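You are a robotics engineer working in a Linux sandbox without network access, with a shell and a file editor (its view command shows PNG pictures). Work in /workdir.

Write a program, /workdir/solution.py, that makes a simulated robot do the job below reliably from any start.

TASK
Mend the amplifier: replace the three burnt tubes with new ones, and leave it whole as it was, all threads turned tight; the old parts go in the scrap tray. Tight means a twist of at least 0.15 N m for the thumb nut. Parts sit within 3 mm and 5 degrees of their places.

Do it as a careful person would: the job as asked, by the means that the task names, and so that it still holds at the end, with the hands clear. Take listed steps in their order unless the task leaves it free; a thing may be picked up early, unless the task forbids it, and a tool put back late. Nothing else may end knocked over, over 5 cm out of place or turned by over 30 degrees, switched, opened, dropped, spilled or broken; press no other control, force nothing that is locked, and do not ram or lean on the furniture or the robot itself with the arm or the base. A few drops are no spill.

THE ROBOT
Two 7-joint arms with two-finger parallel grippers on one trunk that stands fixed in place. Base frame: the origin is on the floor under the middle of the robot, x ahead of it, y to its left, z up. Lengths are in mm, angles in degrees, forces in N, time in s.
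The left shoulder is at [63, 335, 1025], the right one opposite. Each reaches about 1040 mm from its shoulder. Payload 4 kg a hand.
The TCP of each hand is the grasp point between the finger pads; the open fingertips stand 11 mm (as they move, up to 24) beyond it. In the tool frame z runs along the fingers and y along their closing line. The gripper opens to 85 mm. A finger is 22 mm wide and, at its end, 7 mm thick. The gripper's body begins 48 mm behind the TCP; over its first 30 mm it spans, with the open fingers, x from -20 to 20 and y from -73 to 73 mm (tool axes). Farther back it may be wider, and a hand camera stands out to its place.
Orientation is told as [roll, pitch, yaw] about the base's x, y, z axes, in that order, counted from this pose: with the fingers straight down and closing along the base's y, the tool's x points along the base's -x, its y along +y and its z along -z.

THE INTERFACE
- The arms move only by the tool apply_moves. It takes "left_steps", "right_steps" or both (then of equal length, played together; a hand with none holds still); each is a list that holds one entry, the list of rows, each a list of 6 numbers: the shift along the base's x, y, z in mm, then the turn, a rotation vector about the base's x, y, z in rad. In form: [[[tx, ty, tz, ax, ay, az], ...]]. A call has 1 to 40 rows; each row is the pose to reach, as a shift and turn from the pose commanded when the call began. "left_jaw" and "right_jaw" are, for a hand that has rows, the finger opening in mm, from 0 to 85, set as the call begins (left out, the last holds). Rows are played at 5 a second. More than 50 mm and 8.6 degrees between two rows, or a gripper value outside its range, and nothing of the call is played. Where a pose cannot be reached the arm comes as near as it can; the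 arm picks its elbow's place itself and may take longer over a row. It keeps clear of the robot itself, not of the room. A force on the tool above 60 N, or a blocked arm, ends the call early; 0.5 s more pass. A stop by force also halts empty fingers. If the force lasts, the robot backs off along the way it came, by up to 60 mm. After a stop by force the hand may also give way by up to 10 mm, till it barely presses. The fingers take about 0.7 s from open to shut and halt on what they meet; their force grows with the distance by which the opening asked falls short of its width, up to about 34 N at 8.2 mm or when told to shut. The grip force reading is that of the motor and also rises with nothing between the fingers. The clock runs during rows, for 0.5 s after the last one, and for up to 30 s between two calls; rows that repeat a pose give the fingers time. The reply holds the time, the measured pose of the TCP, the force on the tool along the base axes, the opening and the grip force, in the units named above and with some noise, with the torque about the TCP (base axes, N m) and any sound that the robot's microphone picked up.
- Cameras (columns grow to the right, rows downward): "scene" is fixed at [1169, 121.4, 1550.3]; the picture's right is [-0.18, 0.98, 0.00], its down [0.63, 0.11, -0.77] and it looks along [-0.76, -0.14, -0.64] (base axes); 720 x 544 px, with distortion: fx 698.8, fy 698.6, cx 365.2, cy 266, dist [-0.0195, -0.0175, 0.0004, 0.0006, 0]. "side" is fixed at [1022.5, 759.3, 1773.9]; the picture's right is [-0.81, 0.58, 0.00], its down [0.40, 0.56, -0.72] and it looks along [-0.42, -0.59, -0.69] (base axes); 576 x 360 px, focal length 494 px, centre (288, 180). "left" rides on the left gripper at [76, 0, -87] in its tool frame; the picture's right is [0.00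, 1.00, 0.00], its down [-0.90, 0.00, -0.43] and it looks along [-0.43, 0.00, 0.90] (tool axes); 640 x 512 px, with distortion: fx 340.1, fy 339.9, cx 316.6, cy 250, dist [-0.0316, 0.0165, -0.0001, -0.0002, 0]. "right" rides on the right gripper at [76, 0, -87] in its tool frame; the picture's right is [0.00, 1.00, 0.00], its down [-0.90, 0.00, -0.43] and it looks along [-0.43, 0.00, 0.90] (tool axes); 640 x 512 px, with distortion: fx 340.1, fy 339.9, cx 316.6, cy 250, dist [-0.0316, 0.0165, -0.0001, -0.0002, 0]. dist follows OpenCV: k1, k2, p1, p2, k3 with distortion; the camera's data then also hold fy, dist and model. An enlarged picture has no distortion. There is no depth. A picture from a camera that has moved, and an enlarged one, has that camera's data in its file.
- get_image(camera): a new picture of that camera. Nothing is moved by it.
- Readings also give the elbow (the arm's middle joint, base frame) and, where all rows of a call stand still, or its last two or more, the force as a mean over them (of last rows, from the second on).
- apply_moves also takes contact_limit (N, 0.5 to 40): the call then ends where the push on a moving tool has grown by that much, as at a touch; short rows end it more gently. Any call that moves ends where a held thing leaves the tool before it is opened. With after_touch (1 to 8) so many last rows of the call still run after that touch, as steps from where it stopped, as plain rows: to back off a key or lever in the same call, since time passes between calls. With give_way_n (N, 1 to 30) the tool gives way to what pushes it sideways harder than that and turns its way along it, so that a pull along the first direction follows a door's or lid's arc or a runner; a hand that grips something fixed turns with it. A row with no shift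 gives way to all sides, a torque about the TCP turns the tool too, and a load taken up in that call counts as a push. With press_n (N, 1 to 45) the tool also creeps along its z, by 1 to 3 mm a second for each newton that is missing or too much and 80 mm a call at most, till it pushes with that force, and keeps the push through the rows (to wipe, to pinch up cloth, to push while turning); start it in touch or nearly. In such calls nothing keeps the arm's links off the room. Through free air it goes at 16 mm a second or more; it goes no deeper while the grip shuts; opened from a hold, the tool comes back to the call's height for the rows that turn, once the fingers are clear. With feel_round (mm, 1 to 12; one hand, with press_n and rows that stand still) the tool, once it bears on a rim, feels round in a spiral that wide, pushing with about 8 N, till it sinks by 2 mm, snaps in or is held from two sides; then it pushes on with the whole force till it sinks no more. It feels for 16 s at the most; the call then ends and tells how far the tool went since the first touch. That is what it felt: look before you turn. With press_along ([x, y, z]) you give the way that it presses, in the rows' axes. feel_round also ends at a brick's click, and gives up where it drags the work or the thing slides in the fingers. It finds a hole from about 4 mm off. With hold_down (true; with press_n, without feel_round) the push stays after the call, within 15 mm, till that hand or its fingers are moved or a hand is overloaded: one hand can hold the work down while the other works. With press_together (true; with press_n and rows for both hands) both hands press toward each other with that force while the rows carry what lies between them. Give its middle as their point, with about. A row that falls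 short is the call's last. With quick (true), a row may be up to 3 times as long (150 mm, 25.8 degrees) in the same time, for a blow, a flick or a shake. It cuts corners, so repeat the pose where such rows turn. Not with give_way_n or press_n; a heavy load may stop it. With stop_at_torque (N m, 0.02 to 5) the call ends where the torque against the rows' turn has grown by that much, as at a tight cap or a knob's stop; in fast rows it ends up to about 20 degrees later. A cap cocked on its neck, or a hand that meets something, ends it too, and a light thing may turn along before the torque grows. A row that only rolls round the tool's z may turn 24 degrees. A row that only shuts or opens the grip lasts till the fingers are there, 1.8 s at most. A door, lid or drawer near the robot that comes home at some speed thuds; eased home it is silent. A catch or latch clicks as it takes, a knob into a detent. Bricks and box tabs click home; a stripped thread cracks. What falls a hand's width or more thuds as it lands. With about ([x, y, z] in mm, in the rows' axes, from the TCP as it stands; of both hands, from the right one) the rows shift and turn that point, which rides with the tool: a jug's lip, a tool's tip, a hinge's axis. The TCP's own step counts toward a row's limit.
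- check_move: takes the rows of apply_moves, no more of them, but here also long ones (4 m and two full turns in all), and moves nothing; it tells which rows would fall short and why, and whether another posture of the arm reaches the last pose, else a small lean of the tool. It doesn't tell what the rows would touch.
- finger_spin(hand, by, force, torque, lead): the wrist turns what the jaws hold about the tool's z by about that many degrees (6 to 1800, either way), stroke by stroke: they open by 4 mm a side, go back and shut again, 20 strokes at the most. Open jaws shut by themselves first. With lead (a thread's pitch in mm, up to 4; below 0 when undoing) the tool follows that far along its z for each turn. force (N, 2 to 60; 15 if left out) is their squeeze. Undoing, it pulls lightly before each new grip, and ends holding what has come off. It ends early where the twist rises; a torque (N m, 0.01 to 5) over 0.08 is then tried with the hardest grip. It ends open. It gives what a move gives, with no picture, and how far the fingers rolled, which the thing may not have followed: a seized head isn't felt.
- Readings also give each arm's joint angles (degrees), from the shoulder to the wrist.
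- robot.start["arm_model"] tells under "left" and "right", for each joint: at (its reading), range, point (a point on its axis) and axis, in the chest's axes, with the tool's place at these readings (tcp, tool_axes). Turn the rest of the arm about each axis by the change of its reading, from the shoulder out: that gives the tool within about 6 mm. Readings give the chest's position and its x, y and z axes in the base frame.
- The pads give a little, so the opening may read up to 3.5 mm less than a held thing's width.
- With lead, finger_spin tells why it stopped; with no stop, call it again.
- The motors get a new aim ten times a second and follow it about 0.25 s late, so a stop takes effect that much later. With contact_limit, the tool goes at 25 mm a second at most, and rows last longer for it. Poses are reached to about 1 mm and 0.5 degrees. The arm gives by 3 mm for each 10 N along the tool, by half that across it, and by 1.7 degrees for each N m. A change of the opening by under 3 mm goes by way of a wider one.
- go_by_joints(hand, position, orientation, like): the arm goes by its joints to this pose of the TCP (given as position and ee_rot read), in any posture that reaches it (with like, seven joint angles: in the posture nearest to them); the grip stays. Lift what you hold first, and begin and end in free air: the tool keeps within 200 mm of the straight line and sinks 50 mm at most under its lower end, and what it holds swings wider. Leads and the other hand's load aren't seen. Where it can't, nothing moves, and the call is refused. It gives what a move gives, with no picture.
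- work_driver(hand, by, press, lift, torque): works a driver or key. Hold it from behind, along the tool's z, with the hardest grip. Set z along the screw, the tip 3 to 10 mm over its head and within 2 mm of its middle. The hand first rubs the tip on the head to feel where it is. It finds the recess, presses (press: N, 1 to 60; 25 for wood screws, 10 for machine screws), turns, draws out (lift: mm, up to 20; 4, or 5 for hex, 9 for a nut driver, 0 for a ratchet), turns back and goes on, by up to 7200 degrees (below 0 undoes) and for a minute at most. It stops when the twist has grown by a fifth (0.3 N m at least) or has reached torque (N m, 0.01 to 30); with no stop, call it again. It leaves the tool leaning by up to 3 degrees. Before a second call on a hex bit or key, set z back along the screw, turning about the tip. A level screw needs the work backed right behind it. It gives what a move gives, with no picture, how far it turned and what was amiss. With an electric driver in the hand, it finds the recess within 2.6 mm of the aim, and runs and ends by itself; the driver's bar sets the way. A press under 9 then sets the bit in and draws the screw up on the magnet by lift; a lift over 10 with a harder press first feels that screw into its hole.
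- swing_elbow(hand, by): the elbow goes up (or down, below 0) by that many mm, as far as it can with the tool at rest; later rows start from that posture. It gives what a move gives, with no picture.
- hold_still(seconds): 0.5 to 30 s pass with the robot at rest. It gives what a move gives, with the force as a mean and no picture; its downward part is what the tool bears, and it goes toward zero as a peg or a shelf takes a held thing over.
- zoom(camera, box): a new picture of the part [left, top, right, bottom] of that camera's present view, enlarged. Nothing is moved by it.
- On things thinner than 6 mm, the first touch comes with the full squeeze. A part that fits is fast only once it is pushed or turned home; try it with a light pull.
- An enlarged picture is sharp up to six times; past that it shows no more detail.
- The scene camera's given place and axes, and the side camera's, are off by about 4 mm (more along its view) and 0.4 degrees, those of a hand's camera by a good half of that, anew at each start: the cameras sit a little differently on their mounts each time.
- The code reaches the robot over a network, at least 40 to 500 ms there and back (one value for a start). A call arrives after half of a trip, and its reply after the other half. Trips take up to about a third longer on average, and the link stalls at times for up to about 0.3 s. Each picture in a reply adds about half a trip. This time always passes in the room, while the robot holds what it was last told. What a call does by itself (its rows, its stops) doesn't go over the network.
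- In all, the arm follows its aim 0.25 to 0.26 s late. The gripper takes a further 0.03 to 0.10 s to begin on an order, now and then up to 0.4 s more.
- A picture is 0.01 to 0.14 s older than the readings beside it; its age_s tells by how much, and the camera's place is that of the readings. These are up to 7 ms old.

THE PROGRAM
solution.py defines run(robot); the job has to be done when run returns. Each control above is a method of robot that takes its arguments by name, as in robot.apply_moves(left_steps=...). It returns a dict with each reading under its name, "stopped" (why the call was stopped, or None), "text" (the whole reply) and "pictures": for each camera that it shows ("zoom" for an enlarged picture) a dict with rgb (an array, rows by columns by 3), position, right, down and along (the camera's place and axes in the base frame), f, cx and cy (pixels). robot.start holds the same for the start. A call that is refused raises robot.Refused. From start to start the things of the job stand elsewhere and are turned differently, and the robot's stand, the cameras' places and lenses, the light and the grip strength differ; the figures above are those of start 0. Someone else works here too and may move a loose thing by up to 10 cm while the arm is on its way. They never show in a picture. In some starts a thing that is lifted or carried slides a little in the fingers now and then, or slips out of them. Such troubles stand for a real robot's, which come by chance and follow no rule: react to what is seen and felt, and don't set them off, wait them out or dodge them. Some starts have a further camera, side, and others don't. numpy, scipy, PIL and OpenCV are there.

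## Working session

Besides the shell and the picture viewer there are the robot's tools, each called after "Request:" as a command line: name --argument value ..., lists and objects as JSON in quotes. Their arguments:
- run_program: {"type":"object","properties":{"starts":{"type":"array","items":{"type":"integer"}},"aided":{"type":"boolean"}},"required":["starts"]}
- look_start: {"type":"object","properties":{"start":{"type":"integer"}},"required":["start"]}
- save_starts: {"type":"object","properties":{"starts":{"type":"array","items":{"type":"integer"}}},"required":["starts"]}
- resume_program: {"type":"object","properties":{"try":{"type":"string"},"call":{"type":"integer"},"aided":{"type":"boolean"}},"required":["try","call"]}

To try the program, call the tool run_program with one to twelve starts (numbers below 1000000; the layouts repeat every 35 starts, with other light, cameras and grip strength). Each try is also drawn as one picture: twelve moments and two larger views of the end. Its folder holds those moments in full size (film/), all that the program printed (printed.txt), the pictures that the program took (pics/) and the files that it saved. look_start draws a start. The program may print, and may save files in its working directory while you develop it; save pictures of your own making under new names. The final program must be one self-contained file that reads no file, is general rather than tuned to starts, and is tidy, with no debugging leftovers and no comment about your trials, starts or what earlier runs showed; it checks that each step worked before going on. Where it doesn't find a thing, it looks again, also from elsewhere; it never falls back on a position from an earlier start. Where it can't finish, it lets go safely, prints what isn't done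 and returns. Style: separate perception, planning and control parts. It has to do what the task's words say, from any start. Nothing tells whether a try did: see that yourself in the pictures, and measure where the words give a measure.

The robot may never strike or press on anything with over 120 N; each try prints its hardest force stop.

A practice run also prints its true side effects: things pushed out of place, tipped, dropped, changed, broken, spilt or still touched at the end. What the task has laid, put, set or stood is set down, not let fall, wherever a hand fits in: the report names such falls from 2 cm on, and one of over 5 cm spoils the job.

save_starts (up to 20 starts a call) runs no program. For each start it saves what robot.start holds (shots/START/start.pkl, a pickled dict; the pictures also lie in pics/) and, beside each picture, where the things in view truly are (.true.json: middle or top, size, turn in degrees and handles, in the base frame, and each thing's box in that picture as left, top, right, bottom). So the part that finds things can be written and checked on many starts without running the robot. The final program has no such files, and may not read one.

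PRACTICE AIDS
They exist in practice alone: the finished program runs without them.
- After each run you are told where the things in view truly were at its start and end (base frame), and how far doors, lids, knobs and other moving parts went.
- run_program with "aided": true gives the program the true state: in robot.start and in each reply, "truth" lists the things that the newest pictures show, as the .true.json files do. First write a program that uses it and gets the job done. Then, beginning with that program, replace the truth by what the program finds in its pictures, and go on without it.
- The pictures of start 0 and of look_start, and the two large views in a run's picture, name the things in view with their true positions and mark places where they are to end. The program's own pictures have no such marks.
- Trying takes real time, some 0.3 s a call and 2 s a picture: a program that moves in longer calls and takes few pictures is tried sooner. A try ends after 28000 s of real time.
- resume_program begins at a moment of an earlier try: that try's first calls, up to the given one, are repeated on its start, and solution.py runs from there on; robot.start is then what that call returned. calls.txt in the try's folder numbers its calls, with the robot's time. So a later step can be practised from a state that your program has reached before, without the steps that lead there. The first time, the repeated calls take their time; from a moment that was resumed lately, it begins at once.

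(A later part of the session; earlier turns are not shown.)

```bash
cd /workdir && sed -n 225,292p src/10_shapes.py; sed -n 1,100p src/20_view.py
```

```text
NUT = Shape("thumb nut", [Turned([(0, 8.2), (4.3, 8.2)]), Turned([(4.3, 11.85), (13.1, 11.85)], weight=1.0), Turned([(13.1, 11.85), (14, 10.8)])],
            [ring(r, z, weight=w, spacing=1.0) for r, z, w in ((3.3, 14, 1.0), (10.8, 14, 0.8), (11.85, 13.1, 0.8), (11.85, 4.3, 0.6))], True)

TRAY_FLOOR = 4.0
TRAY = Shape("scrap tray", [Box((-75, 75), (-85, 85), (0, TRAY_FLOOR))]
             + [Box((side * 71, side * 75), (-85, 85), (0, 30)) for side in (-1, 1)]
             + [Box((-75, 75), (side * 81, side * 85), (0, 30)) for side in (-1, 1)],
             [frame(-74.5, 74.5, -84.5, 84.5, 29.8, 12, spacing=3.0)])


def socket(centre, level, large):
    """The solid and the two rims of a tube socket that stands on this level."""
    top, outer, inner = (level + 12.7, 17.0, 9.75) if large else (level + 8.8, 12.25, 7.0)
    return Turned([(level, outer), (top, outer)], centre), np.vstack([ring(outer, top, centre), ring(inner, top, centre)])


def holder_shape():
    solids, rims = zip(*[socket((10, u), 13.6, u >= 0) for u in (-58, 0, 58)])
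    return Shape("tube holder", [Box((-37.5, 37.5), (-85, 85), (0, 14)), *solids],
                 [*rims, frame(-35, -16.5, -83.5, 83.5, 14.2, spacing=3.0)])


def amplifier_shape():
    """The origin lies on the bench under the stud; x runs to the back and y along the row of tubes."""
    solids, edges = map(list, zip(*[socket((0, u), CHASSIS_LEVEL, u > 0) for u in (*PREAMP_SOCKETS, POWER_SOCKET, RECTIFIER_SOCKET)]))
    solids += [Box((-41, 100.5), (-123, 123), (0, CHASSIS_LEVEL), 0.7, 1.5), Box((-56, -40), (-104, -76), (10, 40))]
    edges += [line([-40.5, -120, CHASSIS_LEVEL + 0.3], [-40.5, 120, CHASSIS_LEVEL + 0.3], 0.7, 3.0)]
    for u, top in POSTS:
        solids += [Turned([(CHASSIS_LEVEL, 5), (140, 5)], (0, u), 0.3), Turned([(140, 3), (top - 1, 3), (top, 2)], (0, u), 1.0)]
    for side in (-1, 1):
        solids += [Box((-43, 102), (side * 123, side * 135), (0, 51.5)),
                   Box((49, 95), (side * 52, side * 118), (CHASSIS_LEVEL, TRANSFORMER_LEVEL), 1.0, 3.5)]
        edges += [line([-38, side * u, 51], [97, side * u, 51], 0.6, 3.0) for u in (123, 134.6)]
        edges += [line([55, side * 52.3, 53], [89, side * 52.3, 53], 0.7, 3.0)]
    return Shape("amplifier", solids, edges)


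HOLDER, AMPLIFIER = holder_shape(), amplifier_shape()


class TubeKind:
    """One type of tube, new and burnt. Heights count from the tips of the pins; pairs are (z, radius)."""

    def __init__(self, name, pins, base, mica, anode, cap):
        self.name, self.length, self.radius = name, cap[-1][0], cap[0][1]
        glass = [(base[-1][0], self.radius), cap[0]] if base else [(pins[0], self.radius - 1.1), (pins[0] + 1.5, self.radius), cap[0]]
        common = [Turned([(0, pins[1]), pins], opaque=False), Turned(cap, weight=1.0)]
        common += [Turned(base, weight=1.0)] if base else []
        rims = [(base[0], 0.3), (base[1], 0.7)] if base else [(glass[0], 0.5)]
        rims += [(cap[0], 0.7)]
        inside = [Turned([(mica[0] - 0.7, mica[1]), mica]), Turned([(mica[0], anode), (cap[0][0], anode)], weight=0.6)]
        self.new = self._shape("new", common + inside + [Turned(glass, weight=0.3, opaque=False)],
                               rims + [(mica, 1.0), ((mica[0] + 0.6, anode), 0.5), (cap[-2], 1.0)])
        self.burnt = self._shape("burnt", common + [Turned(glass, weight=1.0)], rims + [(cap[-2], 0.3)])

    def _shape(self, state, solids, rims):
        shape = Shape(f"{state} {self.name}", solids, [ring(r, z, weight=w, spacing=1.0) for (z, r), w in rims], True)
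        shape.kind = self
        return shape


RECTIFIER = TubeKind("rectifier tube", (9.0, 9.0), [(10.5, 15.9), (26.8, 16.0)], (31.6, 12.25), 8.2,
                     [(62.0, 14.3), (70.0, 14.2), (74.7, 11.5), (78.3, 3.0)])
POWER = TubeKind("power tube", (9.0, 9.0), [(10.5, 14.9), (26.5, 15.0)], (31.5, 11.5), 7.7,
                 [(58.1, 13.5), (66.0, 13.3), (70.8, 10.8), (74.3, 3.0)])
PREAMP, SOUND_PREAMP = (TubeKind(name, (6.6, 6.0), [], (12.0, 8.8), 5.8, [(37.0, 10.4), (45.0, 10.3), (49.5, 8.2), (52.3, 2.0)])
                        for name in ("preamp tube", "second preamp tube"))
KINDS = (RECTIFIER, POWER, PREAMP)


# ======================================================================================
# Perception
# ======================================================================================

CAMERA_ON_TOOL = Pose([76.0, 0.0, -87.0], np.array([[0, 1, 0], [-0.9024, 0, -0.431], [-0.431, 0, 0.9024]]).T)
FOCAL_LENGTH, PICTURE_SIZE = 340.0, np.array([640.0, 512.0])
BENCH_LEVEL = 800.0


def sample(image, uv):
    """The image's values at these pixel places; zero outside."""
    flat = np.asarray(uv, np.float32).reshape(-1, 2)
    rows = max(1, -(-len(flat) // 4096))
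    padded = np.zeros((rows * 4096 if rows > 1 else max(len(flat), 1), 2), np.float32)
    padded[:len(flat)] = flat
    values = cv2.remap(image, padded.reshape(rows, -1, 2), None, cv2.INTER_LINEAR, borderMode=cv2.BORDER_CONSTANT)
    return values.reshape(-1, *image.shape[2:])[:len(flat)].reshape(np.shape(uv)[:-1] + image.shape[2:])


def tint(rgb):
    """Brightness, warmth (red over blue) and greenness of colours."""
    red, green, blue = np.moveaxis(np.asarray(rgb, np.float32), -1, 0)
    total = red + blue + 10
    return (red + green + blue) / 3, (red - blue) / total, (green - (red + blue) / 2) / total


class Mount:
    """What is learnt about a hand's camera: how it sits, and how the bench's wood looks to it."""

    def __init__(self):
        self.error, self.bias, self.wood = Pose([0, 0, 0]), np.zeros(3), None

    def learn_wood(self, colours):
        bright, warm, green = tint(colours)
        bands = [(np.abs(bright - level) < 10) & (warm > 0.15) for level in range(30, 250, 15)]
        self.wood = np.array([[np.median(v[band]) for v in (bright, warm, green)] for band in bands if band.sum() > 30]).T

    def against_wood(self, colours):
        """Warmth as a share of the wood's, and greenness beyond the wood's, at the same brightness."""
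        bright, warm, green = tint(colours)
        return warm / np.interp(bright, self.wood[0], self.wood[1]), green - np.interp(bright, self.wood[0], self.wood[2])

    def woodiness(self, colours):
        warm, green = self.against_wood(colours)
        return np.exp(-((warm - 1) / 0.35) ** 4 - (green / 0.035) ** 4).astype(np.float32)


class View:
    """A picture of a hand's camera."""

    def __init__(self, picture, mount, opening):
        self.rgb = np.asarray(picture["rgb"])
        self.given = Pose(picture["position"], np.array([picture[k] for k in ("right", "down", "along")], float).T)
        self.mount, self.opening = mount, opening
        self.f = np.array([picture["f"], picture.get("fy", picture["f"])], float)
        self.centre = np.array([picture["cx"], picture["cy"]], float) - 0.5
        self.bend = np.array(picture.get("dist", np.zeros(5)), float)
        self.cache = {}

    @property
    def camera(self):
        return self.given.shifted(self.mount.bias) @ self.mount.error

    @property
    def tool(self):
        return self.given.shifted(self.mount.bias) @ CAMERA_ON_TOOL.inverse()

    def project(self, points):
        local = self.camera.local(points)
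        depth = np.maximum(local[..., 2], 1e-3)
        xy = np.clip(local[..., :2] / depth[..., None], -3, 3)
        square = np.minimum((xy ** 2).sum(axis=-1, keepdims=True), 2.0)
        return self.centre + self.f * xy * (1 + self.bend[0] * square + self.bend[1] * square ** 2), depth

    def clear(self):
        """One where the picture shows the room, zero on the hand itself and at the picture's edge."""
        if "clear" not in self.cache:
            mask = np.ones(self.rgb.shape[:2], np.float32)
            for box in gripper(self.opening):
                corners = np.maximum(Box(*zip(box.low - 1.0, box.high + 1.0)).corners(), [-99, -99, -80])
                if box.high[2] > -70:
                    uv = self.project(self.tool.point(corners))[0]
                    cv2.fillConvexPoly(mask, cv2.convexHull(np.round(uv).astype(np.int32)), 0.0)
            mask[[0, -1]] = mask[:, [0, -1]] = 0
            self.cache["clear"] = cv2.erode(mask, np.ones((5, 5)))
        return self.cache["clear"]

    def sees(self, points):
        return sample(self.clear(), self.project(points)[0]) > 0.99

    def colours(self, points):
        return sample(self.rgb, self.project(points)[0]).astype(float)

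    def edge_field(self, blur):
        """For each pixel the edge's strength (0 to 1) as a vector at twice the angle of its normal."""
        blur = 2.0 ** (round(2 * np.log2(max(blur, 0.7))) / 2)
        if blur not in self.cache:
            image = cv2.GaussianBlur(self.rgb.astype(np.float32), (0, 0), blur)
```

```bash
cd /workdir && cat src/24_find.py src/40_kin.py
```

```text
def half_turned(thing):
    return Thing(thing.shape, nudged(thing.pose, np.r_[0, 0, 0, 0, 0, np.pi], Pose(thing.middle)))


def best_views(thing, views, others):
    """The few views that show a thing best."""
    views = [view for view in views if view.sees(thing.skin(12.0)).mean() > 0.3]
    if thing.shape.round:
        views = [view for view in views if not hidden(thing.middle[None], view.camera.p, others)[0]]
    return sorted(views, key=lambda view: np.linalg.norm(view.camera.p - thing.middle) / view.f[0])[:4]


def refine(thing, views, others=()):
    """Fit a thing that rests on something."""
    views = best_views(thing, views, others)
    if 5 < thing.tilt < 175:
        return fit(thing, views, (6, 6, 3, 5, 5, 10), (4, 3, 2, 1.5, 1, 0.8), others=others)
    level = fit(thing, views, (6, 6, 0.5, 0, 0, 6), (4, 2.5, 1.5, 1, 0.8), others=others)
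    if thing.shape is not GUARD:
        return level
    hinge = Pose(level.middle, level.pose.R)
    guesses = sweep(level, views, hinge, [(-4, 0, 4), 0, np.arange(-12, 13, 3), (-4, 0, 4), np.arange(-32, 33, 8), 0], others, 3, 1.5)
    return unless_beaten(level, [fit(guess, views, (6, 6, 6, 6, 6, 4), (4, 3, 2, 1.5, 1, 0.8), others=others) for guess in guesses])


def could_rest(thing, level, others):
    """Whether a thing is clear of the others, and yet is borne by one of them or by the level."""
    skin = thing.skin(12.0)
    return (not any(thing.overlaps(other) for other in others)
            and (skin[:, 2].min() < level + 4 or any(other.distance(skin).min() < 4 for other in others)))


def distinct(things):
    """The things best first, without those that stand in a better one's place."""
    things = sorted(things, key=lambda thing: -thing.support)
    return [thing for i, thing in enumerate(things) if not any(thing.overlaps(better) for better in things[:i])]


def find(shape, plan, views, levels, others, thorough=False):
    """Where a shape may be, best first: a coarse search on the plan, then a fit in the views."""
    if shape.kind:
        tilts = (92, 106, 76) if thorough else (92,)
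        searches = [(sum((upright(shape, z) for z in levels), []), 0.0)]
        searches += [(sum((lying(shape, z, tilt) for z in levels[:None if thorough and tilt == 92 else 1]), []), 0.4) for tilt in tilts]
    elif shape.round:
        searches = [([resting(shape, spin([0, 1, 0], tilt), z) for z in levels for tilt in (0, 180)], 0.0)]
    else:
        yaws = np.arange(-90, 90, 3.0) if shape is GUARD or shape is TRAY else np.arange(-180, 180, 3.0)
        searches = [(sum((upright(shape, z, yaws) for z in levels), []), 0.0)]
    found = []
    for rests, on_wood in searches:
        guesses = plan.search(shape, rests, 30 if shape.round else 2, 12.0 if shape.round else 40.0, on_wood)
        guesses = [guess for guess in guesses if could_rest(guess, levels[0], others)][:12]
        for rank, guess in enumerate(guesses):
            thing = best_of(refine(way, views, others) for way in [guess] + [half_turned(guess)] * bool(on_wood))
            if rank < 2 or thing.support > LIKELY:
                thing = best_of([thing, confirm(thing, best_views(thing, views, others), others)])
            if thing.support > PLAIN_TO_SEE + 0.1 * thorough and identify(thing, views, others).shape is shape:
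                return [thing]
            found.append(thing)
    return [thing for thing in distinct(found)[:4] if thing.support > WORTH_A_LOOK and identify(thing, views, others).shape is shape]


def identify(tube, views, others):
    """The power and the rectifier tube look alike: gives the one that fits better at this place."""
    if tube.shape.kind not in (POWER, RECTIFIER):
        return tube
    kind = POWER if tube.shape.kind is RECTIFIER else RECTIFIER
    rival = kind.new if tube.shape is tube.shape.kind.new else kind.burnt
    starts = [0.0] if tube.tilt < 5 else [0.0, tube.shape.kind.length - kind.length]
    return best_of([tube] + [refine(Thing(rival, tube.pose @ Pose([0, 0, z])), views, others) for z in starts])


def confirm(thing, views, others):
    """Fit a thing as one that has at most slid a little on its level."""
    ticks, reaches = np.arange(-7.5, 7.6, 1.5), (2, 1.5, 1, 0.7, 0.6)
    turn = max(1.5, 90 / thing.shape.extent) * (thing.tilt > 5 or not thing.shape.round)
    guesses = sweep(thing, views, Pose(thing.middle), [ticks, ticks, 0, 0, 0, np.unique(turn * np.arange(-2, 3))], others, 2, 0.9)
    return unless_beaten(fit(thing, views, (0.8, 0.8, 0.3, 0, 0, bool(turn) * 30 / thing.shape.extent), reaches, others=others),
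                         [fit(guess, views, (4, 4, 0.3, 0, 0, 2 * turn), reaches, others=others) for guess in guesses])


def locate(guard, view):
    """Where the guard appears in one view, from a rough guess."""
    ticks = np.arange(-14, 14.1, 2)
    guesses = sweep(guard, [view], Pose(guard.middle), [ticks, ticks, (-8, -4, 0, 4, 8), 0, 0, (-2, 0, 2)], count=3, blur=1.3)
    return best_of(fit(guess, [view], (10, 10, 10, 0, 0, 5), (3, 2, 1.5, 1, 0.8)) for guess in guesses)


def calibrate(mount, guard, near, far, known):
    """Solve for a camera's place on its hand together with the guard's place on the bench, which may be known well."""
    mount.error, spread = Pose([0, 0, 0]), 1.0 if known else 10.0
    seen = [(view, found) for view, found in ((view, locate(guard, view)) for view in near) if found.support > PLAIN_TO_SEE]
    if len(seen) < (1 if known else 2):
        return Thing(GUARD, guard.pose)
    slopes = np.vstack([np.hstack([spread * np.eye(3), -view.given.R * MOUNT_SPREAD[:3]]) for view, _ in seen])
    shifts = np.linalg.solve(slopes.T @ slopes + np.eye(6), slopes.T @ np.hstack([found.pose.p - guard.pose.p for _, found in seen]))
    mount.error = Pose(shifts[3:] * MOUNT_SPREAD[:3])
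    guard = Thing(GUARD, Pose(guard.pose.p + spread * shifts[:3], seen[0][1].pose.R))
    return fit(guard, near + far, (spread, spread, spread, 0, 0, 3), (2.5, 2.5, 1.5, 1, 1, 0.7, 0.7), mount=mount)


def find_in_hand(load, view, others):
    """A held thing stays as it was taken, unless the picture plainly shows that it has slid or swung between the pads."""
    pinch = view.tool.R[:, 1]
    down = unit(pinch * pinch[2] - UP)
    hinge = Pose(view.tool.point([0, 0, 13]), np.column_stack([np.cross(pinch, down), pinch, down]))
    guesses = sweep(load, [view], hinge, [np.arange(-3, 3.1, 1.5), 0, np.arange(-3, 13.6, 1.5), 0, np.arange(-30, 30.1, 2), 0], others)
    twist, reaches = 0.4 * (not load.shape.round), (3, 2, 1.3, 0.9, 0.6, 0.5)
    return unless_beaten(fit(load, [view], (0.7, 0.4, 0.7, 0.3, 0.6, twist), reaches, hinge, others),
                         [fit(guess, [view], (1, 0.4, 1.5, 0.6, 2, twist), reaches[1:], hinge, others) for guess in guesses], 0.72)


def cap_brightness(tube, views, others):
    """How bright the top of a tube is. A burnt tube's is white, a sound one's mirrors the dark room."""
    length = tube.shape.kind.length
    points = tube.pose.point(np.vstack([ring(r, length - 1.0, spacing=1.0)[:, :3] for r in (2, 4, 6)]))
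    values = [view.colours(points[view.sees(points) & ~hidden(points, view.camera.p, others)]).mean(axis=-1) for view in views]
    return float(np.median(np.concatenate(values))) if sum(map(len, values)) > 10 else np.nan


WORTH_A_LOOK, STILL_THERE, LIKELY, LAST_RESORT, PLAIN_TO_SEE, SURE_FROM_NEAR = 0.14, 0.25, 0.28, 0.32, 0.38, 0.40


class Relief:
    """How high the other things on the bench may be, and where the bench is bare."""

    CLUTTER, UNSEEN = 36.0, 400.0

    def __init__(self, plan, level):
        self.low, self.cell, self.level = plan.low, plan.CELL, level
        self.points = plan.lattice(level, 1)
        first = round(level / plan.LEVEL_STEP)
        self.heights = np.full(plan.size, self.CLUTTER)
        for step in (7, 4, 2, 0):
            self.heights[ndimage.binary_opening(plan.wood(first + step)[0] > 0.8, iterations=2)] = step * plan.LEVEL_STEP
        self.heights = ndimage.median_filter(self.heights, 3)
        self.free = ndimage.distance_transform_edt(self.heights == 0) * self.cell

    def erase(self, thing):
        """A known thing needs no place in the relief."""
        near = np.linalg.norm(self.points - thing.middle, axis=-1) < thing.shape.extent + 40
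        under = np.min([thing.distance(self.points[near] + UP * z) for z in (2, 14, 28)], axis=0) < 7
        self.heights[near] = np.where(under, 0.0, self.heights[near])
        self.free = ndimage.distance_transform_edt(self.heights == 0) * self.cell

    def cells(self, points):
        cells = np.round((points[:, :2] - self.low) / self.cell).astype(int)
        inside = np.clip(cells, 0, np.array(self.heights.shape) - 1)
        return tuple(inside.T), cells - inside

    def top(self, points):
        cells, beyond = self.cells(points)
        return self.level + np.where(beyond[:, 0] > 0, self.UNSEEN, np.where(beyond[:, 0] < 0, 0.0, self.heights[cells]))

    def bare_around(self, points):
        """How far the bench is bare round all these points."""
        cells, beyond = self.cells(points)
        return 0.0 if beyond.any() else float(self.free[cells].min())


class Scene:
    """What is known of the bench: the things of the job by their shapes, and the relief of the rest."""

    def __init__(self, level):
        self.things, self.relief, self.level = {}, None, level

    def __getitem__(self, shape):
        return self.things[shape]

    def __contains__(self, shape):
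        return shape in self.things

    def put(self, thing):
        self.things[thing.shape] = thing
        return thing

    def drop(self, shape):
        self.things.pop(shape, None)

    def without(self, *shapes):
        return [thing for shape, thing in self.things.items() if shape not in shapes]

    def riders(self, base):
        """The things that stand on or in the amplifier or the tray."""
        if base not in (AMPLIFIER, TRAY) or base not in self:
            return []
        return [thing for thing in self.without(AMPLIFIER, TRAY, HOLDER) if self.is_on(thing, base)]

    def is_on(self, thing, base):
        place = self[base].pose.local(thing.middle)
        return bool(np.all(place[:2] > base.low[:2] + 4) and np.all(place[:2] < base.high[:2] - 4)
                    and (base is TRAY or place[2] > CHASSIS_LEVEL))

    def looks_of(self, shape):
        """The shape by which a thing is known again, and the parts that go into it: those seated on the amplifier."""
        if shape is not AMPLIFIER:
            return shape, []
        poses = {rider.shape: self[shape].pose.inverse() @ rider.pose for rider in self.riders(shape)}
        parts = {part: tuple(np.round(pose.p, 1)) for part, pose in poses.items() if np.hypot(pose.p[0], 50 * pose.axis[0]) < 0.5}
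        return assembly(shape, tuple(parts.items())), list(parts)

    def move(self, thing):
        """Note a thing's new pose; what rides on it goes along."""
        for rider in self.riders(thing.shape):
            self.put(Thing(rider.shape, thing.pose @ self[thing.shape].pose.inverse() @ rider.pose, rider.support))
        return self.put(thing)

    def levels_near(self, point, radius):
        """The heights at which something may rest near this point; the bench comes first."""
        tops = {HOLDER: [14.0], TRAY: [TRAY_FLOOR], AMPLIFIER: [CHASSIS_LEVEL, TRANSFORMER_LEVEL], GUARD: [0.0]}
        return [self.level] + [self[shape].pose.p[2] + z for shape in tops if shape in self for z in tops[shape]
                               if np.linalg.norm((self[shape].middle - point)[:2]) < radius + shape.extent]


# ======================================================================================
# Planning
# ======================================================================================

class Kinematics:
    """An arm as ball, hinge and ball joint, measured from the robot's own model of it."""

    ELBOW_SWINGS = (20.0, 35.0, 5.0, 50.0, 65.0)

    def __init__(self, model, chest):
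        axes, points = np.array(model["axis"], float), np.array(model["point"], float)
        self.limits = np.array(model["range"], float)
        self.shoulder = chest.point([points[0][0], points[0][1], points[1][2]])
        self.outward = np.sign(self.shoulder[1])
        self.upper = abs((points[3] - points[1]) @ axes[2])
        self.fore = abs((points[5] - points[3]) @ axes[4])
        self.hand = np.linalg.norm(np.array(model["tcp"]) - points[5])
        straighten, self.signs = np.eye(3), np.ones(7)
        for i, (axis, reading) in enumerate(zip(axes, model["at"])):
            self.signs[i] = np.sign((straighten @ axis)[1 if i % 2 else 2])
            straighten = straighten @ spin(axis, -reading)
        self.flange = straighten @ np.array(model["tool_axes"], float).T

    def wrist(self, pose):
        return pose.p - self.hand * pose.axis

    def slack(self, pose):
        """How much farther the wrist could go from the shoulder."""
        return self.upper + self.fore - np.linalg.norm(self.wrist(pose) - self.shoulder)

    def tool_rotation(self, joints):
        R = np.eye(3)
        for i, angle in enumerate(np.asarray(joints) * self.signs):
            R = R @ spin([0, 1, 0] if i % 2 else UP, angle)
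        return R @ self.flange

    def solve(self, pose, swing):
        """Joint angles with the elbow swung outward by this angle from its highest place."""
        line = self.wrist(pose) - self.shoulder
        span = min(np.linalg.norm(line), self.upper + self.fore - 0.5)
        line = unit(line)
        high = unit(UP - line * line[2])
        aside = np.cos(np.radians(swing)) * high + np.sin(np.radians(swing)) * self.outward * np.cross(high, line)
        along = (span ** 2 + self.upper ** 2 - self.fore ** 2) / (2 * span)
        elbow = along * line + np.sqrt(max(self.upper ** 2 - along ** 2, 0.0)) * aside
        upper, fore, hinge = unit(elbow), unit(span * line - elbow), np.cross(aside, line)
        first = np.column_stack([np.cross(hinge, upper), hinge, upper])
        last = np.column_stack([np.cross(hinge, fore), hinge, fore]).T @ pose.R @ self.flange.T
        angles = self._ball(first) + [angle_between(upper, fore)] + self._ball(last)
        return np.array(angles) * self.signs

    @staticmethod
    def _ball(R):
        return list(np.degrees([np.arctan2(R[1, 2], R[0, 2]), np.arccos(np.clip(R[2, 2], -1, 1)),
                                np.arctan2(R[2, 1], -R[2, 0])]))

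    def margin(self, joints):
        """Degrees that are left to the nearest joint limit, or to a straight wrist."""
        room = np.minimum(joints - self.limits[:, 0], self.limits[:, 1] - joints)
        return min(np.delete(room, 3).min(), self.limits[3, 1] - joints[3], abs(joints[5]) - 5.0)

    def posture(self, poses):
        """The elbow swing that suits all these poses best: (margin, joints at the first pose)."""
        best = None
        for rank, swing in enumerate(self.ELBOW_SWINGS):
            joints = [self.solve(pose, swing) for pose in poses]
            margin = min(self.margin(q) for q in joints)
            if best is None or min(margin, 25.0) - 2 * rank > best[0]:
                best = (min(margin, 25.0) - 2 * rank, margin, joints[0])
            if margin > 23.0:
                break
        return best[1], best[2]

    def comfort(self, poses):
        """Above zero where the arm can take all these poses; the larger, the easier."""
        slack = min(self.slack(pose) for pose in poses) - 8.0
        return slack if slack < 0 else min(slack / 2, self.posture(poses)[0] - 5.0, self.roll_margin(poses[0]) - 3.0)

    def roll_margin(self, pose):
        """Degrees that are left to the last joint, wherever the arm chooses to put its elbow."""
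        first, second = (self.solve(pose, swing)[6] for swing in (0.0, 45.0))
        return self.limits[6, 1] - max(abs(first), abs(first + wrapped(second - first)))

    def within_reach(self, pose):
        """The pose, with the hand tipped toward the shoulder as far as is needed to reach it."""
        axis = np.cross(pose.axis, pose.p - self.shoulder)
        for tip in np.arange(0.0, 40.0, 2.0):
            tipped = Pose(pose.p, spin(axis, tip) @ pose.R)
            if self.slack(tipped) > 14.0:
                break
        return tipped

    def winding(self, start, goal, roll_now, other_way=False):
        """Waypoints on a straight line that turn the way round that the wrist's range should allow, or the other way."""
        first, last = self.posture([start])[1], self.posture([goal])[1]
        first[6] += 360.0 * round((roll_now - first[6]) / 360.0)
        swing = turn_onto(start.axis, goal.axis)
        roll = np.degrees(rotvec(goal.R @ (swing @ start.R).T) @ goal.axis)
        turns = [self.tool_rotation(first + (last - first) * share) for share in np.linspace(0, 1, 9)]
        expected = sum(np.degrees(rotvec(b @ a.T) @ b[:, 2]) for a, b in zip(turns, turns[1:]))
        roll += 360.0 * round((expected - roll) / 360.0)
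        roll -= 360.0 * np.sign(roll) * other_way
        count = int(max(abs(roll) / 25.0, start.gap(goal)[0] / 40.0, angle_between(start.axis, goal.axis) / 12.0)) + 1
        return [Pose(start.p + (goal.p - start.p) * s, from_rotvec(rotvec(swing) * s) @ start.R @ yawed(roll * s))
                for s in np.arange(count + 1) / count]
```

```bash
cd /workdir && cat src/42_plan.py src/50_hand.py
```

```text
class Hold:
    """A way to hold a thing: a point of it lies between the pads, so deep beyond the TCP. R is the tool in its axes."""

    def __init__(self, point, R, depth, cost):
        self.grip, self.cost = Pose(np.array(point, float) - R[:, 2] * depth, R).inverse(), cost


def overreach(height, lean, edge=11.0):
    """How far leaning fingers can reach past a point at this height over the bench; their lower edge is so far off it."""
    return (height - 2.2 - edge * abs(np.sin(np.radians(lean)))) / np.cos(np.radians(lean))


def holds_of(shape):
    if shape is NUT:
        return [Hold([0, 0, 8.7], tool_axes(0, lean), FINGER_TIP - overreach(8.9, lean), cost)
                for lean, cost in ((0, 0), (8, 2), (-8, 2), (16, 4), (-16, 4))]
    if shape is GUARD:
        return [Hold([0, along, -5.5], tool_axes(yaw, lean), depth, abs(along) / 12 + cost) for along in (0, -25, 25) for yaw in (-90, 90)
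                for lean, depth, cost in ((-15, 10, 0), (0, 10, 0.3), (15, 10, 0.6), (-25, 10, 1), (0, 17.5, 4))]
    length, radius = shape.kind.length, shape.kind.radius
    by_top = [Hold([0, 0, length - 14], tool_axes(0, lean), 11, cost)
              for lean, cost in ((12, 0), (20, 0.3), (5, 0.6), (28, 0.9), (-4, 2), (-12, 3), (-20, 4), (-28, 5))]
    by_side = [Hold([0, 0, length - 11 - radius], tool_axes(0, lean), FINGER_TIP - overreach(radius, 90 - abs(lean)), cost)
               for lean, cost in ((45, 3), (55, 3.3), (36, 3.6), (65, 4), (-65, 5), (78, 4.5), (-78, 4.5), (90, 4.5), (-90, 4.5), (105, 5), (-105, 5))]
    by_ends = [Hold([aside, 0, length / 2], spin([1, 0, 0], turn) @ TOOL_DOWN,
                    finger_tip(length) - overreach(radius, lean, 11 + abs(aside)), 9 + abs(aside) / 2 + lean / 10)
               for turn in (-90, 90) for aside in (0, -4, 4, -6.5, 6.5) for lean in (0, 15)]
    return by_top + by_side + by_ends


def width_of(shape, grip=None):
    """How wide a thing is between the pads."""
    if not shape.kind:
        return shape.high[0] - shape.low[0]
    return shape.kind.length if grip and abs(grip.axis[1]) > 0.9 else 2 * shape.kind.radius


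def turns_of(shape, pose):
    """The turns about its own axis that leave a thing looking the same; a lying one gets a level turn."""
    if not shape.round:
        return [Pose([0, 0, 0])]
    first = bearing(pose.R[2]) if abs(pose.axis[2]) < 0.98 else 0.0
    return [Pose([0, 0, 0], yawed(first + turn)) for turn in range(0, 360, 15)]


class Goal:
    """Where a thing may go: a pose in the axes of the thing that takes it up, or on the bench."""

    def __init__(self, base, pose, cost=0.0):
        self.base, self.pose, self.cost = base, pose, cost

    def world(self, scene):
        return scene[self.base].pose @ self.pose if self.base else self.pose


class Stance:
    """The hand at a thing: the tool's pose, how far the fingers open there, and the thing's goal or own pose."""

    def __init__(self, tool, jaw, goal, cost):
        self.tool, self.jaw, self.goal, self.cost = tool, jaw, goal, cost


@functools.lru_cache(maxsize=None)
def hand_shape(opening):
    return Shape("hand", gripper(opening) + [Box((-50, 50), (-50, 50), (-340, -230))], [NO_EDGES])


@functools.lru_cache(maxsize=None)
def hand_cloud(opening):
    """Points on the hand, the room that each needs, and where each box's points begin."""
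    boxes = hand_shape(opening).solids
    fingers = [box.high[2] > -30 for box in boxes]
    skins = [box.skin(4.5 if finger else 8.0 if box.high[2] > -130 else 16.0) for box, finger in zip(boxes, fingers)]
    counts = [len(skin) for skin in skins]
    return np.vstack(skins), np.repeat(np.where(fingers, 1.2, 4.0), counts), np.cumsum([0] + counts[:-1])


def look_pose(target, distance, yaw, elevation):
    """The tool's pose for a look at the target, which then lies above the fingers in the picture."""
    R = tool_axes(yaw, 56.5 - elevation)
    sight = heading(yaw) * np.cos(np.radians(elevation)) - UP * np.sin(np.radians(elevation))
    return Pose(target - sight * distance - R @ CAMERA_ON_TOOL.p, R)


def eye_of(tool):
    return tool.point(CAMERA_ON_TOOL.p)


class Planner:
    """Chooses holds, places, routes and viewpoints that suit the arm and keep clear of the scene."""

    OVER_ALL_TUBES = 100.0

    def __init__(self, scene):
        self.scene = scene

    # ---- Room and comfort

    def tightness(self, tool, opening, things):
        """What it costs that the hand comes down to this pose close by these things; infinite where it would touch."""
        points, needs, starts = hand_cloud(round(opening))
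        points = tool.point(points)
        lack = max(0.0, self.scene.level - (points[:, 2] - needs).min())
        lack = max(lack, 4 - Thing(hand_shape(round(opening)), tool).distance(self.scene[AMPLIFIER].pose.point(POST_POINTS)).min())
        room, swept = np.full(len(points), 8.0), points + UP * np.array([0, 30, 60, 90])[:, None, None]
        for thing in things:
            near = np.nonzero(within(swept, thing.middle - thing.shape.extent - 12, thing.middle + thing.shape.extent + 12))
            np.minimum.at(room, near[1], thing.distance(swept[near], 12.0) - needs[near[1]])
            lack = max(lack, -room.min())
            if lack > 2.0:
                return np.inf
        clutter = np.maximum(self.scene.relief.top(points) + needs - points[:, 2], 0)
        return np.sum((1 - np.minimum.reduceat(room, starts) / 8) ** 2) + 6 * lack + 0.12 * np.mean(np.sort(clutter)[-12:])

    def stance(self, arm, shape, grip, goal, budget):
        """The hand at a thing that is at this goal; None where that costs more than the budget."""
        thing = Thing(shape, goal.world(self.scene))
        tool, width, others = thing.pose @ grip.inverse(), width_of(shape, grip), self.scene.without(shape)
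        comfort = arm.comfort([tool, arm.within_reach(tool.raised(40))])
        cost = goal.cost + self.slant_cost(tool) + 3 * max(0.0, 1 - comfort / 22) ** 2
        if comfort < 0 or cost > budget:
            return None
        cost += 0.5 * self.tightness(tool, width, others) + 3 * hidden(thing.skin(12.0), eye_of(tool.raised(30)), others).mean()
        if cost > budget:
            return None
        tight, jaw = min((self.tightness(tool, jaw, others + [thing]), jaw) for jaw in np.minimum([width + 18, width + 9], WIDEST))
        return Stance(tool, jaw, goal, cost + tight) if cost + tight < budget else None

    @staticmethod
    def slant_cost(tool):
        return (angle_between(tool.axis, -UP) / 55) ** 2

    def best_stance(self, arm, shape, grip, goals, budget=30.0):
        options = []
        for goal in goals:
            pose = goal.world(self.scene)
            for turn in turns_of(shape, pose):
                tool = pose @ turn @ grip.inverse()
                if tool.axis[2] < 0.1 and arm.slack(tool) > 8:
                    options.append((goal.cost + self.slant_cost(tool), Goal(goal.base, goal.pose @ turn, goal.cost)))
        best, patience = None, 60
        for least, goal in sorted(options, key=lambda option: option[0]):
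            patience -= best is not None
            if least > budget or patience < 0:
                break
            stance = self.stance(arm, shape, grip, goal, budget)
            if stance:
                best, budget = stance, stance.cost - 0.15
        return best

    def transfer(self, arms, thing, holds, goals, budget=36.0):
        """The best way to take a thing to one of the goals: (arm, hold, stance at the thing), or None.

        arms maps each arm that may do it to the cost of using it.
        """
        best = None
        for hold, (arm, cost) in itertools.product(sorted(holds, key=lambda hold: hold.cost), arms.items()):
            left = budget - hold.cost - cost
            pick = self.best_stance(arm, thing.shape, hold.grip, [Goal(None, thing.pose)], left)
            place = pick and self.best_stance(arm, thing.shape, hold.grip, goals, left - pick.cost)
            if place:
                best, budget = (arm, hold, pick), hold.cost + cost + pick.cost + place.cost - 0.3
        return best

    # ---- Routes

    def clearance(self, tool, opening, load):
        """How far the hand and its load keep from all things, up to 15 mm."""
        movers = [Thing(hand_shape(round(opening)), tool)] + ([Thing(load.shape, tool @ load.pose)] if load else [])
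        lowest = min(mover.skin(12.0)[:, 2].min() for mover in movers)
        points = np.vstack([NO_EDGES[:, :3]] + [thing.skin() for thing in self.scene.things.values()])
        points = points[points[:, 2] > lowest - 15]
        return min([lowest - self.scene.level - self.OVER_ALL_TUBES + 15] + [mover.distance(points).min(initial=15.0) for mover in movers])

    def route(self, arm, start, goal, opening, load, *winding):
        """Waypoints that go straight up, across at the lowest height that is clear, and straight down."""
        low, high = sorted((start.p[2], goal.p[2]))
        for z in np.arange(low, high + 260, 20.0):
            ends = [pose if pose.p[2] >= z else arm.within_reach(pose.at_height(z)) for pose in (start, goal)]
            across = [arm.within_reach(pose) for pose in arm.winding(*ends, *winding)[1:-1]]
            poses = [ends[0], *across, ends[1]]
            if all(self.clearance(a.toward(b, share), opening, load) > 14 for a, b in zip(poses, poses[1:]) for share in (0, 0.33, 0.67, 1)):
                break
        return [ends[0], *across, ends[1], goal]

    def hover(self, arm, tool, thing, carried):
        """The lowest pose over a stance from which the camera has a clear view of the thing."""
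        others, points = self.scene.without(thing.shape), thing.skin(12.0)
        lowest = (points if carried else tool.point([[0, 0, FINGER_TIP]]))[:, 2].min()
        first = max(32.0 if carried else 55.0, self.scene.level + self.OVER_ALL_TUBES - 20 * carried - lowest)
        poses = [arm.within_reach(tool.raised(first + more)) for more in (0, 20, 40, 60, 80)]
        shown = [(pose @ tool.inverse()).point(points) if carried else points for pose in poses]
        hid = [hidden(seen, eye_of(pose), others).mean() + 0.02 * i for i, (pose, seen) in enumerate(zip(poses, shown))]
        return poses[int(np.argmin(hid))]

    # ---- Viewpoints

    def vantage(self, arm, opening, load, target, distance, taken, others, yaws=range(0, 360, 30)):
        """A pose for a look at the target from another side than those taken, or None."""
        options = []
        for yaw, elevation, far in itertools.product(yaws, (50, 62, 75, 90, 105, 118), (1.0, 1.25)):
            pose = look_pose(target, distance * far, yaw, elevation)
            if arm.slack(pose) > 14 and eye_of(pose)[0] < REACH_AHEAD:
                apart = min([angle_between(eye_of(pose) - target, eye - target) for eye in taken] + [48.0])
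                options.append((apart / 12 - abs(abs(elevation - 90) - 26) / 15 - 3 * far - self.slant_cost(pose), pose))
        around = target + 14 * np.vstack([np.eye(3), -np.eye(3)[:2]])
        best = (-np.inf, None)
        for merit, pose in sorted(options, key=lambda option: -option[0]):
            if merit < best[0] + 0.1:
                break
            comfort = arm.comfort([pose])
            if comfort > 6 and self.clearance(pose, opening, load) > 14:
                merit -= max(0.0, 1 - comfort / 25) + 6 * hidden(around, eye_of(pose), others).mean()
                best = max(best, (merit, pose), key=lambda option: option[0])
        return best[1]

    # ---- Goals

    def room_for(self, thing, base=None):
        """How far a thing would be from all others but its base, up to 40 mm."""
        points = thing.skin()
        return min([40.0] + [other.distance(points, 40.0).min() for other in self.scene.without(thing.shape, base)])

    def tray_goals(self, shape):
        """A tube leans with its pins on the floor of the tray, so that it has hardly any way to tip."""
        goals = []
        for yaw, lane, back in itertools.product(range(0, 360, 90), (-46, -23, 0, 23, 46), (12, 36)):
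            start = Pose([0, 0, TRAY_FLOOR], yawed(yaw)) @ Pose([-min(back + shape.kind.length - 70, 50), lane, 0])
            flat = start @ Pose([0, 0, shape.high[0]], spin([0, 1, 0], 90))
            room = self.room_for(Thing(shape, self.scene[TRAY].pose @ flat), TRAY)
            for tilt, cost in ((62, 0.0), (52, 0.6), (42, 2.0)):
                turned = spin([0, 1, 0], tilt)
                leaning = start @ Pose([0, 0, resting(shape, turned, 0).p[2]], turned)
                goals.append(Goal(TRAY, leaning, cost + 0.02 * (46 - abs(lane)) + 8 * max(0.0, 1 - room / 16)))
        return sorted(goals, key=lambda goal: goal.cost)[:48]

    def bench_goals(self, shape, near, turns):
        """Bare places of the bench near a point, for a thing that rests in one of these turns."""
        goals, relief = [], self.scene.relief
        spots = relief.points[::15, ::15][relief.free[::15, ::15] > 20] * [1, 1, 0]
        for rest, spot in itertools.product([resting(shape, R, self.scene.level) for R in turns], spots):
            thing = Thing(shape, rest.shifted(spot))
            bare = relief.bare_around(thing.skin(12.0))
            room = min(bare, self.room_for(thing)) if bare > 12 else 0.0
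            if room > 12:
                cost = np.linalg.norm((spot - near)[:2]) / 150 + 4 * (1 - room / 40) + abs(spot[0] - HANDY_X) / 80
                goals.append(Goal(None, thing.pose, cost))
        return sorted(goals, key=lambda goal: goal.cost)[:12]

    def nut_rests(self):
        """The nut waits between the transformers, or on the bench."""
        between = [Goal(AMPLIFIER, Pose([back, 0, CHASSIS_LEVEL])) for back in (60, 68)]
        return between + self.bench_goals(NUT, self.scene[AMPLIFIER].pose.point([-110, 0, 0]), [np.eye(3)])

    def places_aside(self, shape, near):
        """Lists of goals at which a thing can be left for a while, the best list first."""
        if not shape.kind:
            yield self.nut_rests() if shape is NUT else GUARD_RESTS
        yield self.bench_goals(shape, near, [np.eye(3)] if shape.round else [yawed(0), yawed(90)])
        if shape.kind:
            yield self.bench_goals(shape, near, [yawed(yaw) @ spin([0, 1, 0], 90) for yaw in range(0, 360, 60)])


REACH_AHEAD, HANDY_X = 840.0, 630.0


def seat(along):
    return Pose([0, along, SEAT_LEVEL])


POST_POINTS = np.array([[0, u, z] for u, top in POSTS for z in np.arange(top - 2, CHASSIS_LEVEL, -6)], float)
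GUARD_SEAT, NUT_SEAT = Pose([0, 0, GUARD_LEVEL]), Pose([0, 0, GUARD_LEVEL])
# The guard waits on the transformers, a little askew so that one of its flanges stands on each.
GUARD_RESTS = [Goal(AMPLIFIER, Pose([72, 0, TRANSFORMER_LEVEL + 11], yawed(turn)), cost) for turn, cost in ((-7.5, 0), (7.5, 3))]


# ======================================================================================
# Control
# ======================================================================================

class Trouble(Exception):
    """A step did not work out; the message says what is wrong."""


class Astray(Trouble):
    """A thing is not where it was believed to be; near is where to look for it first."""

    def __init__(self, shape, near):
        super().__init__(f"the {shape.name} is not where it should be")
        self.shape, self.near = shape, near


class Missing(Trouble):
    """A thing was looked for all over the bench in vain."""


class Hand:
    """One arm with its gripper and camera. Its load is a thing in the tool's axes."""

    ROW_SECONDS, MAX_ROWS = 0.2, 40

    def __init__(self, robot, name, readings):
        self.robot, self.name, self.readings = robot, name, readings
        chest = Pose(readings["chest position"], np.array(readings["chest axes"], float).T)
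        self.arm = Kinematics(readings["arm_model"][name], chest)
        self.mount, self.load = Mount(), None

    def call(self, control, **arguments):
        try:
            reply = getattr(self.robot, control)(**arguments)
        except self.robot.Refused as refusal:
            raise Trouble(f"the {self.name} arm refused {control}: {refusal}") from refusal
        self.readings.update({key: value for key, value in reply.items() if key.startswith(("left_", "right_"))})
        return reply

    # ---- Senses

    def reading(self, key):
        return np.array(self.readings[f"{self.name}_{key}"], float)

    @property
    def pose(self):
        turn = Rotation.from_euler("xyz", self.reading("ee_rot"), degrees=True).as_matrix()
        return Pose(self.reading("position") + self.mount.bias, turn @ TOOL_DOWN)

    @property
    def opening(self):
        return float(self.reading("opening"))

    @property
    def bent_backward(self):
        """Whether the first joint has turned away from the hand, so that the second one has to bend back."""
        first, second = self.reading("joint angles")[:2]
        return abs(first) > 70 and second < 0 and not self.load

    def carried(self):
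        return Thing(self.load.shape, self.pose @ self.load.pose)

    def force(self):
        """The force on the tool at rest, as a mean."""
        self.call("hold_still", seconds=0.5)
        return self.reading("ft_force")

    def picture(self, box=None):
        reply = self.call("zoom", camera=self.name, box=[float(v) for v in box]) if box else self.call("get_image", camera=self.name)
        return View(next(iter(reply["pictures"].values())), self.mount, self.opening)

    def look(self, target, size):
        """A picture that shows about this many mm round the target."""
        x, y, depth = (self.pose @ CAMERA_ON_TOOL).local(target)
        half = max(44.0, FOCAL_LENGTH * size / 2 / max(depth, 1.0)) * np.array([1.25, 1.0])
        if half[1] > 215:
            return self.picture()
        centre = np.clip(PICTURE_SIZE / 2 + FOCAL_LENGTH * np.array([x, y]) / depth, half, PICTURE_SIZE - half)
        return self.picture([*(centre - half), *(centre + half)])

    # ---- Moves

    def steps(self, origin, poses):
        """The rows that lead from the origin through these poses."""
        rows, before = [], np.zeros(3)
        for pose in poses:
            turn = rotvec(pose.R @ origin.R.T)
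            before = min(turn, turn - 2 * np.pi * unit(turn), key=lambda way: np.linalg.norm(way - before))
            rows.append([float(v) for v in (*(pose.p - origin.p), *before)])
        return {f"{self.name}_steps": [rows]}

    def play(self, origin, poses, jaw=None, **options):
        """One call of rows. Gives why it was stopped, or None, and notices a load that has gone."""
        if jaw is not None:
            options[f"{self.name}_jaw"] = float(np.clip(jaw, 0, WIDEST))
        stopped = self.call("apply_moves", **self.steps(origin, poses), **options)["stopped"]
        if self.load and stopped:
            self.force()
        if self.load and self.opening < 0.6 * width_of(self.load.shape):
            lost, self.load = self.carried(), None
            raise Astray(lost.shape, lost.middle)
        return stopped

    def stay(self, jaw=None, **options):
        return self.play(self.pose, [self.pose] * 2, jaw, **options)

    def sample(self, waypoints, speed, turn_speed):
        """Poses, one a row, along straight pieces through the waypoints; the ends are eased."""
        points, times = [self.pose, *waypoints], [0.0]
            distance, angle = a.gap(b)
            times.append(times[-1] + max(distance / speed, angle / turn_speed, 1e-6))
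        full = int(np.ceil(times[-1] / self.ROW_SECONDS))
        steps = np.array([0.5] + [1.0] * (full - 1) + [0.5, 0.2]) if full > 1 else np.array([0.7, 0.3])
        poses = []
        for t in np.cumsum(steps) / steps.sum() * times[-1]:
            i = min(int(np.searchsorted(times, t)), len(times) - 1)
            poses.append(points[i - 1].toward(points[i], (t - times[i - 1]) / (times[i] - times[i - 1])))
        return poses

    def glide(self, *waypoints, jaw=None, speed=150.0, turn_speed=38.0, **options):
        """Go through the waypoints. Gives why the move was stopped, or None."""
        poses, origin = self.sample(waypoints, speed, turn_speed), self.pose
        while poses:
            count = 1
            while count < min(len(poses), self.MAX_ROWS) and origin.gap(poses[count])[1] < 170.0:
                count += 1
            part, poses = poses[:count], poses[count:]
            stopped = self.play(origin, part, jaw, **options)
            if stopped:
                return stopped
            if np.any(np.array(self.pose.gap(part[-1])) > (15.0, 5.0)):
                self.play(part[-1], [part[-1].toward(self.pose, share) for share in np.linspace(0, 1, 24)])
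                return "the arm fell short"
            origin, jaw = part[-1], None
        return None

    def feel(self, *waypoints, speed=25.0, limit=5.0):
        """Go slowly, and stop at a touch. Gives whether there was one."""
        return bool(self.glide(*waypoints, speed=speed, turn_speed=15.0, contact_limit=limit))

    def settle(self, pose):
        """Take out what is left of the way to a pose."""
        for _ in range(3):
            if max(self.pose.gap(pose)) < 0.35 or self.feel(pose):
                break

    def feel_round(self, radius, push):
        self.stay(press_n=push, feel_round=radius, press_along=[0, 0, -1])

    def rise(self, height, speed=60.0):
        self.glide(self.pose.raised(min(height, 22.0)), self.arm.within_reach(self.pose.raised(height)), speed=speed)

    def can_follow(self, waypoints):
        return "every row is in reach" in self.call("check_move", **self.steps(self.pose, waypoints[-self.MAX_ROWS:]))["text"]

    def jump(self, pose):
        """Go by the joints, through free air, into the posture that suits the pose best."""
        angles = Rotation.from_matrix(pose.R @ TOOL_DOWN).as_euler("xyz", degrees=True)
        goal = dict(hand=self.name, position=[float(v) for v in pose.p - self.mount.bias], orientation=[float(v) for v in angles])
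        try:
            self.call("go_by_joints", **goal, like=[float(v) for v in self.arm.posture([pose])[1]])
        except Trouble:
            self.call("go_by_joints", **goal)


class Crew:
    """The two hands. While one is at work over the bench, the other waits at its side."""

    def __init__(self, robot, planner):
        readings = dict(robot.start)
        self.right, self.left = self.hands = [Hand(robot, name, readings) for name in ("right", "left")]
        self.planner, self.parked = planner, set()

    def holder_of(self, shape):
        return next((hand for hand in self.hands if hand.load and hand.load.shape is shape), None)

    def travel(self, hand, goal, then=(), jaw=None):
        """Take a hand through free air to a pose from which it can go on through the poses to come."""
        for other in self.hands:
            if other is not hand:
                self.park(other)
        self.parked.discard(hand)
        self.go(hand, goal, then, jaw)

    def park(self, hand):
        if hand not in self.parked:
            self.go(hand, self.berth(hand, tool_axes(50 * hand.arm.outward)))
            self.parked.add(hand)

    @staticmethod
    def berth(hand, R):
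        return Pose(hand.arm.shoulder + [400, 230 * hand.arm.outward, 80], turn_onto(R[:, 2], -UP) @ R)

    def route(self, hand, goal, jaw=None, other_way=False):
        opening = max(hand.opening, jaw or 0.0)
        return self.planner.route(hand.arm, hand.pose, goal, opening, hand.load, hand.reading("joint angles")[6], other_way)

    def open_route(self, hand, goal, then, jaw):
        """A route that the arm can follow from its present posture, or None."""
        ways = (self.route(hand, goal, jaw, other_way) for other_way in (False, True))
        return next((way for way in ways if hand.can_follow([*way, *then])), None)

    def change_posture(self, hand, goal):
        """At its berth, the arm takes a posture that suits the goal."""
        hand.glide(*self.route(hand, self.berth(hand, hand.pose.R)))
        if hand.pose.p[2] < self.planner.scene.level + 260:
            raise Trouble(f"the {hand.name} arm cannot rise")
        hand.jump(self.berth(hand, goal.R))

    def go(self, hand, goal, then=(), jaw=None):
        if hand.bent_backward:
            with contextlib.suppress(Trouble):
                self.change_posture(hand, goal)
        way = self.open_route(hand, goal, then, jaw)
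        if not way:
            self.change_posture(hand, goal)
            way = self.open_route(hand, goal, then, jaw)
        stopped = hand.glide(*way, jaw=jaw) if way else "there is no way for it"
        if stopped:
            raise Trouble(f"the {hand.name} arm did not get to its place: {stopped}")
```

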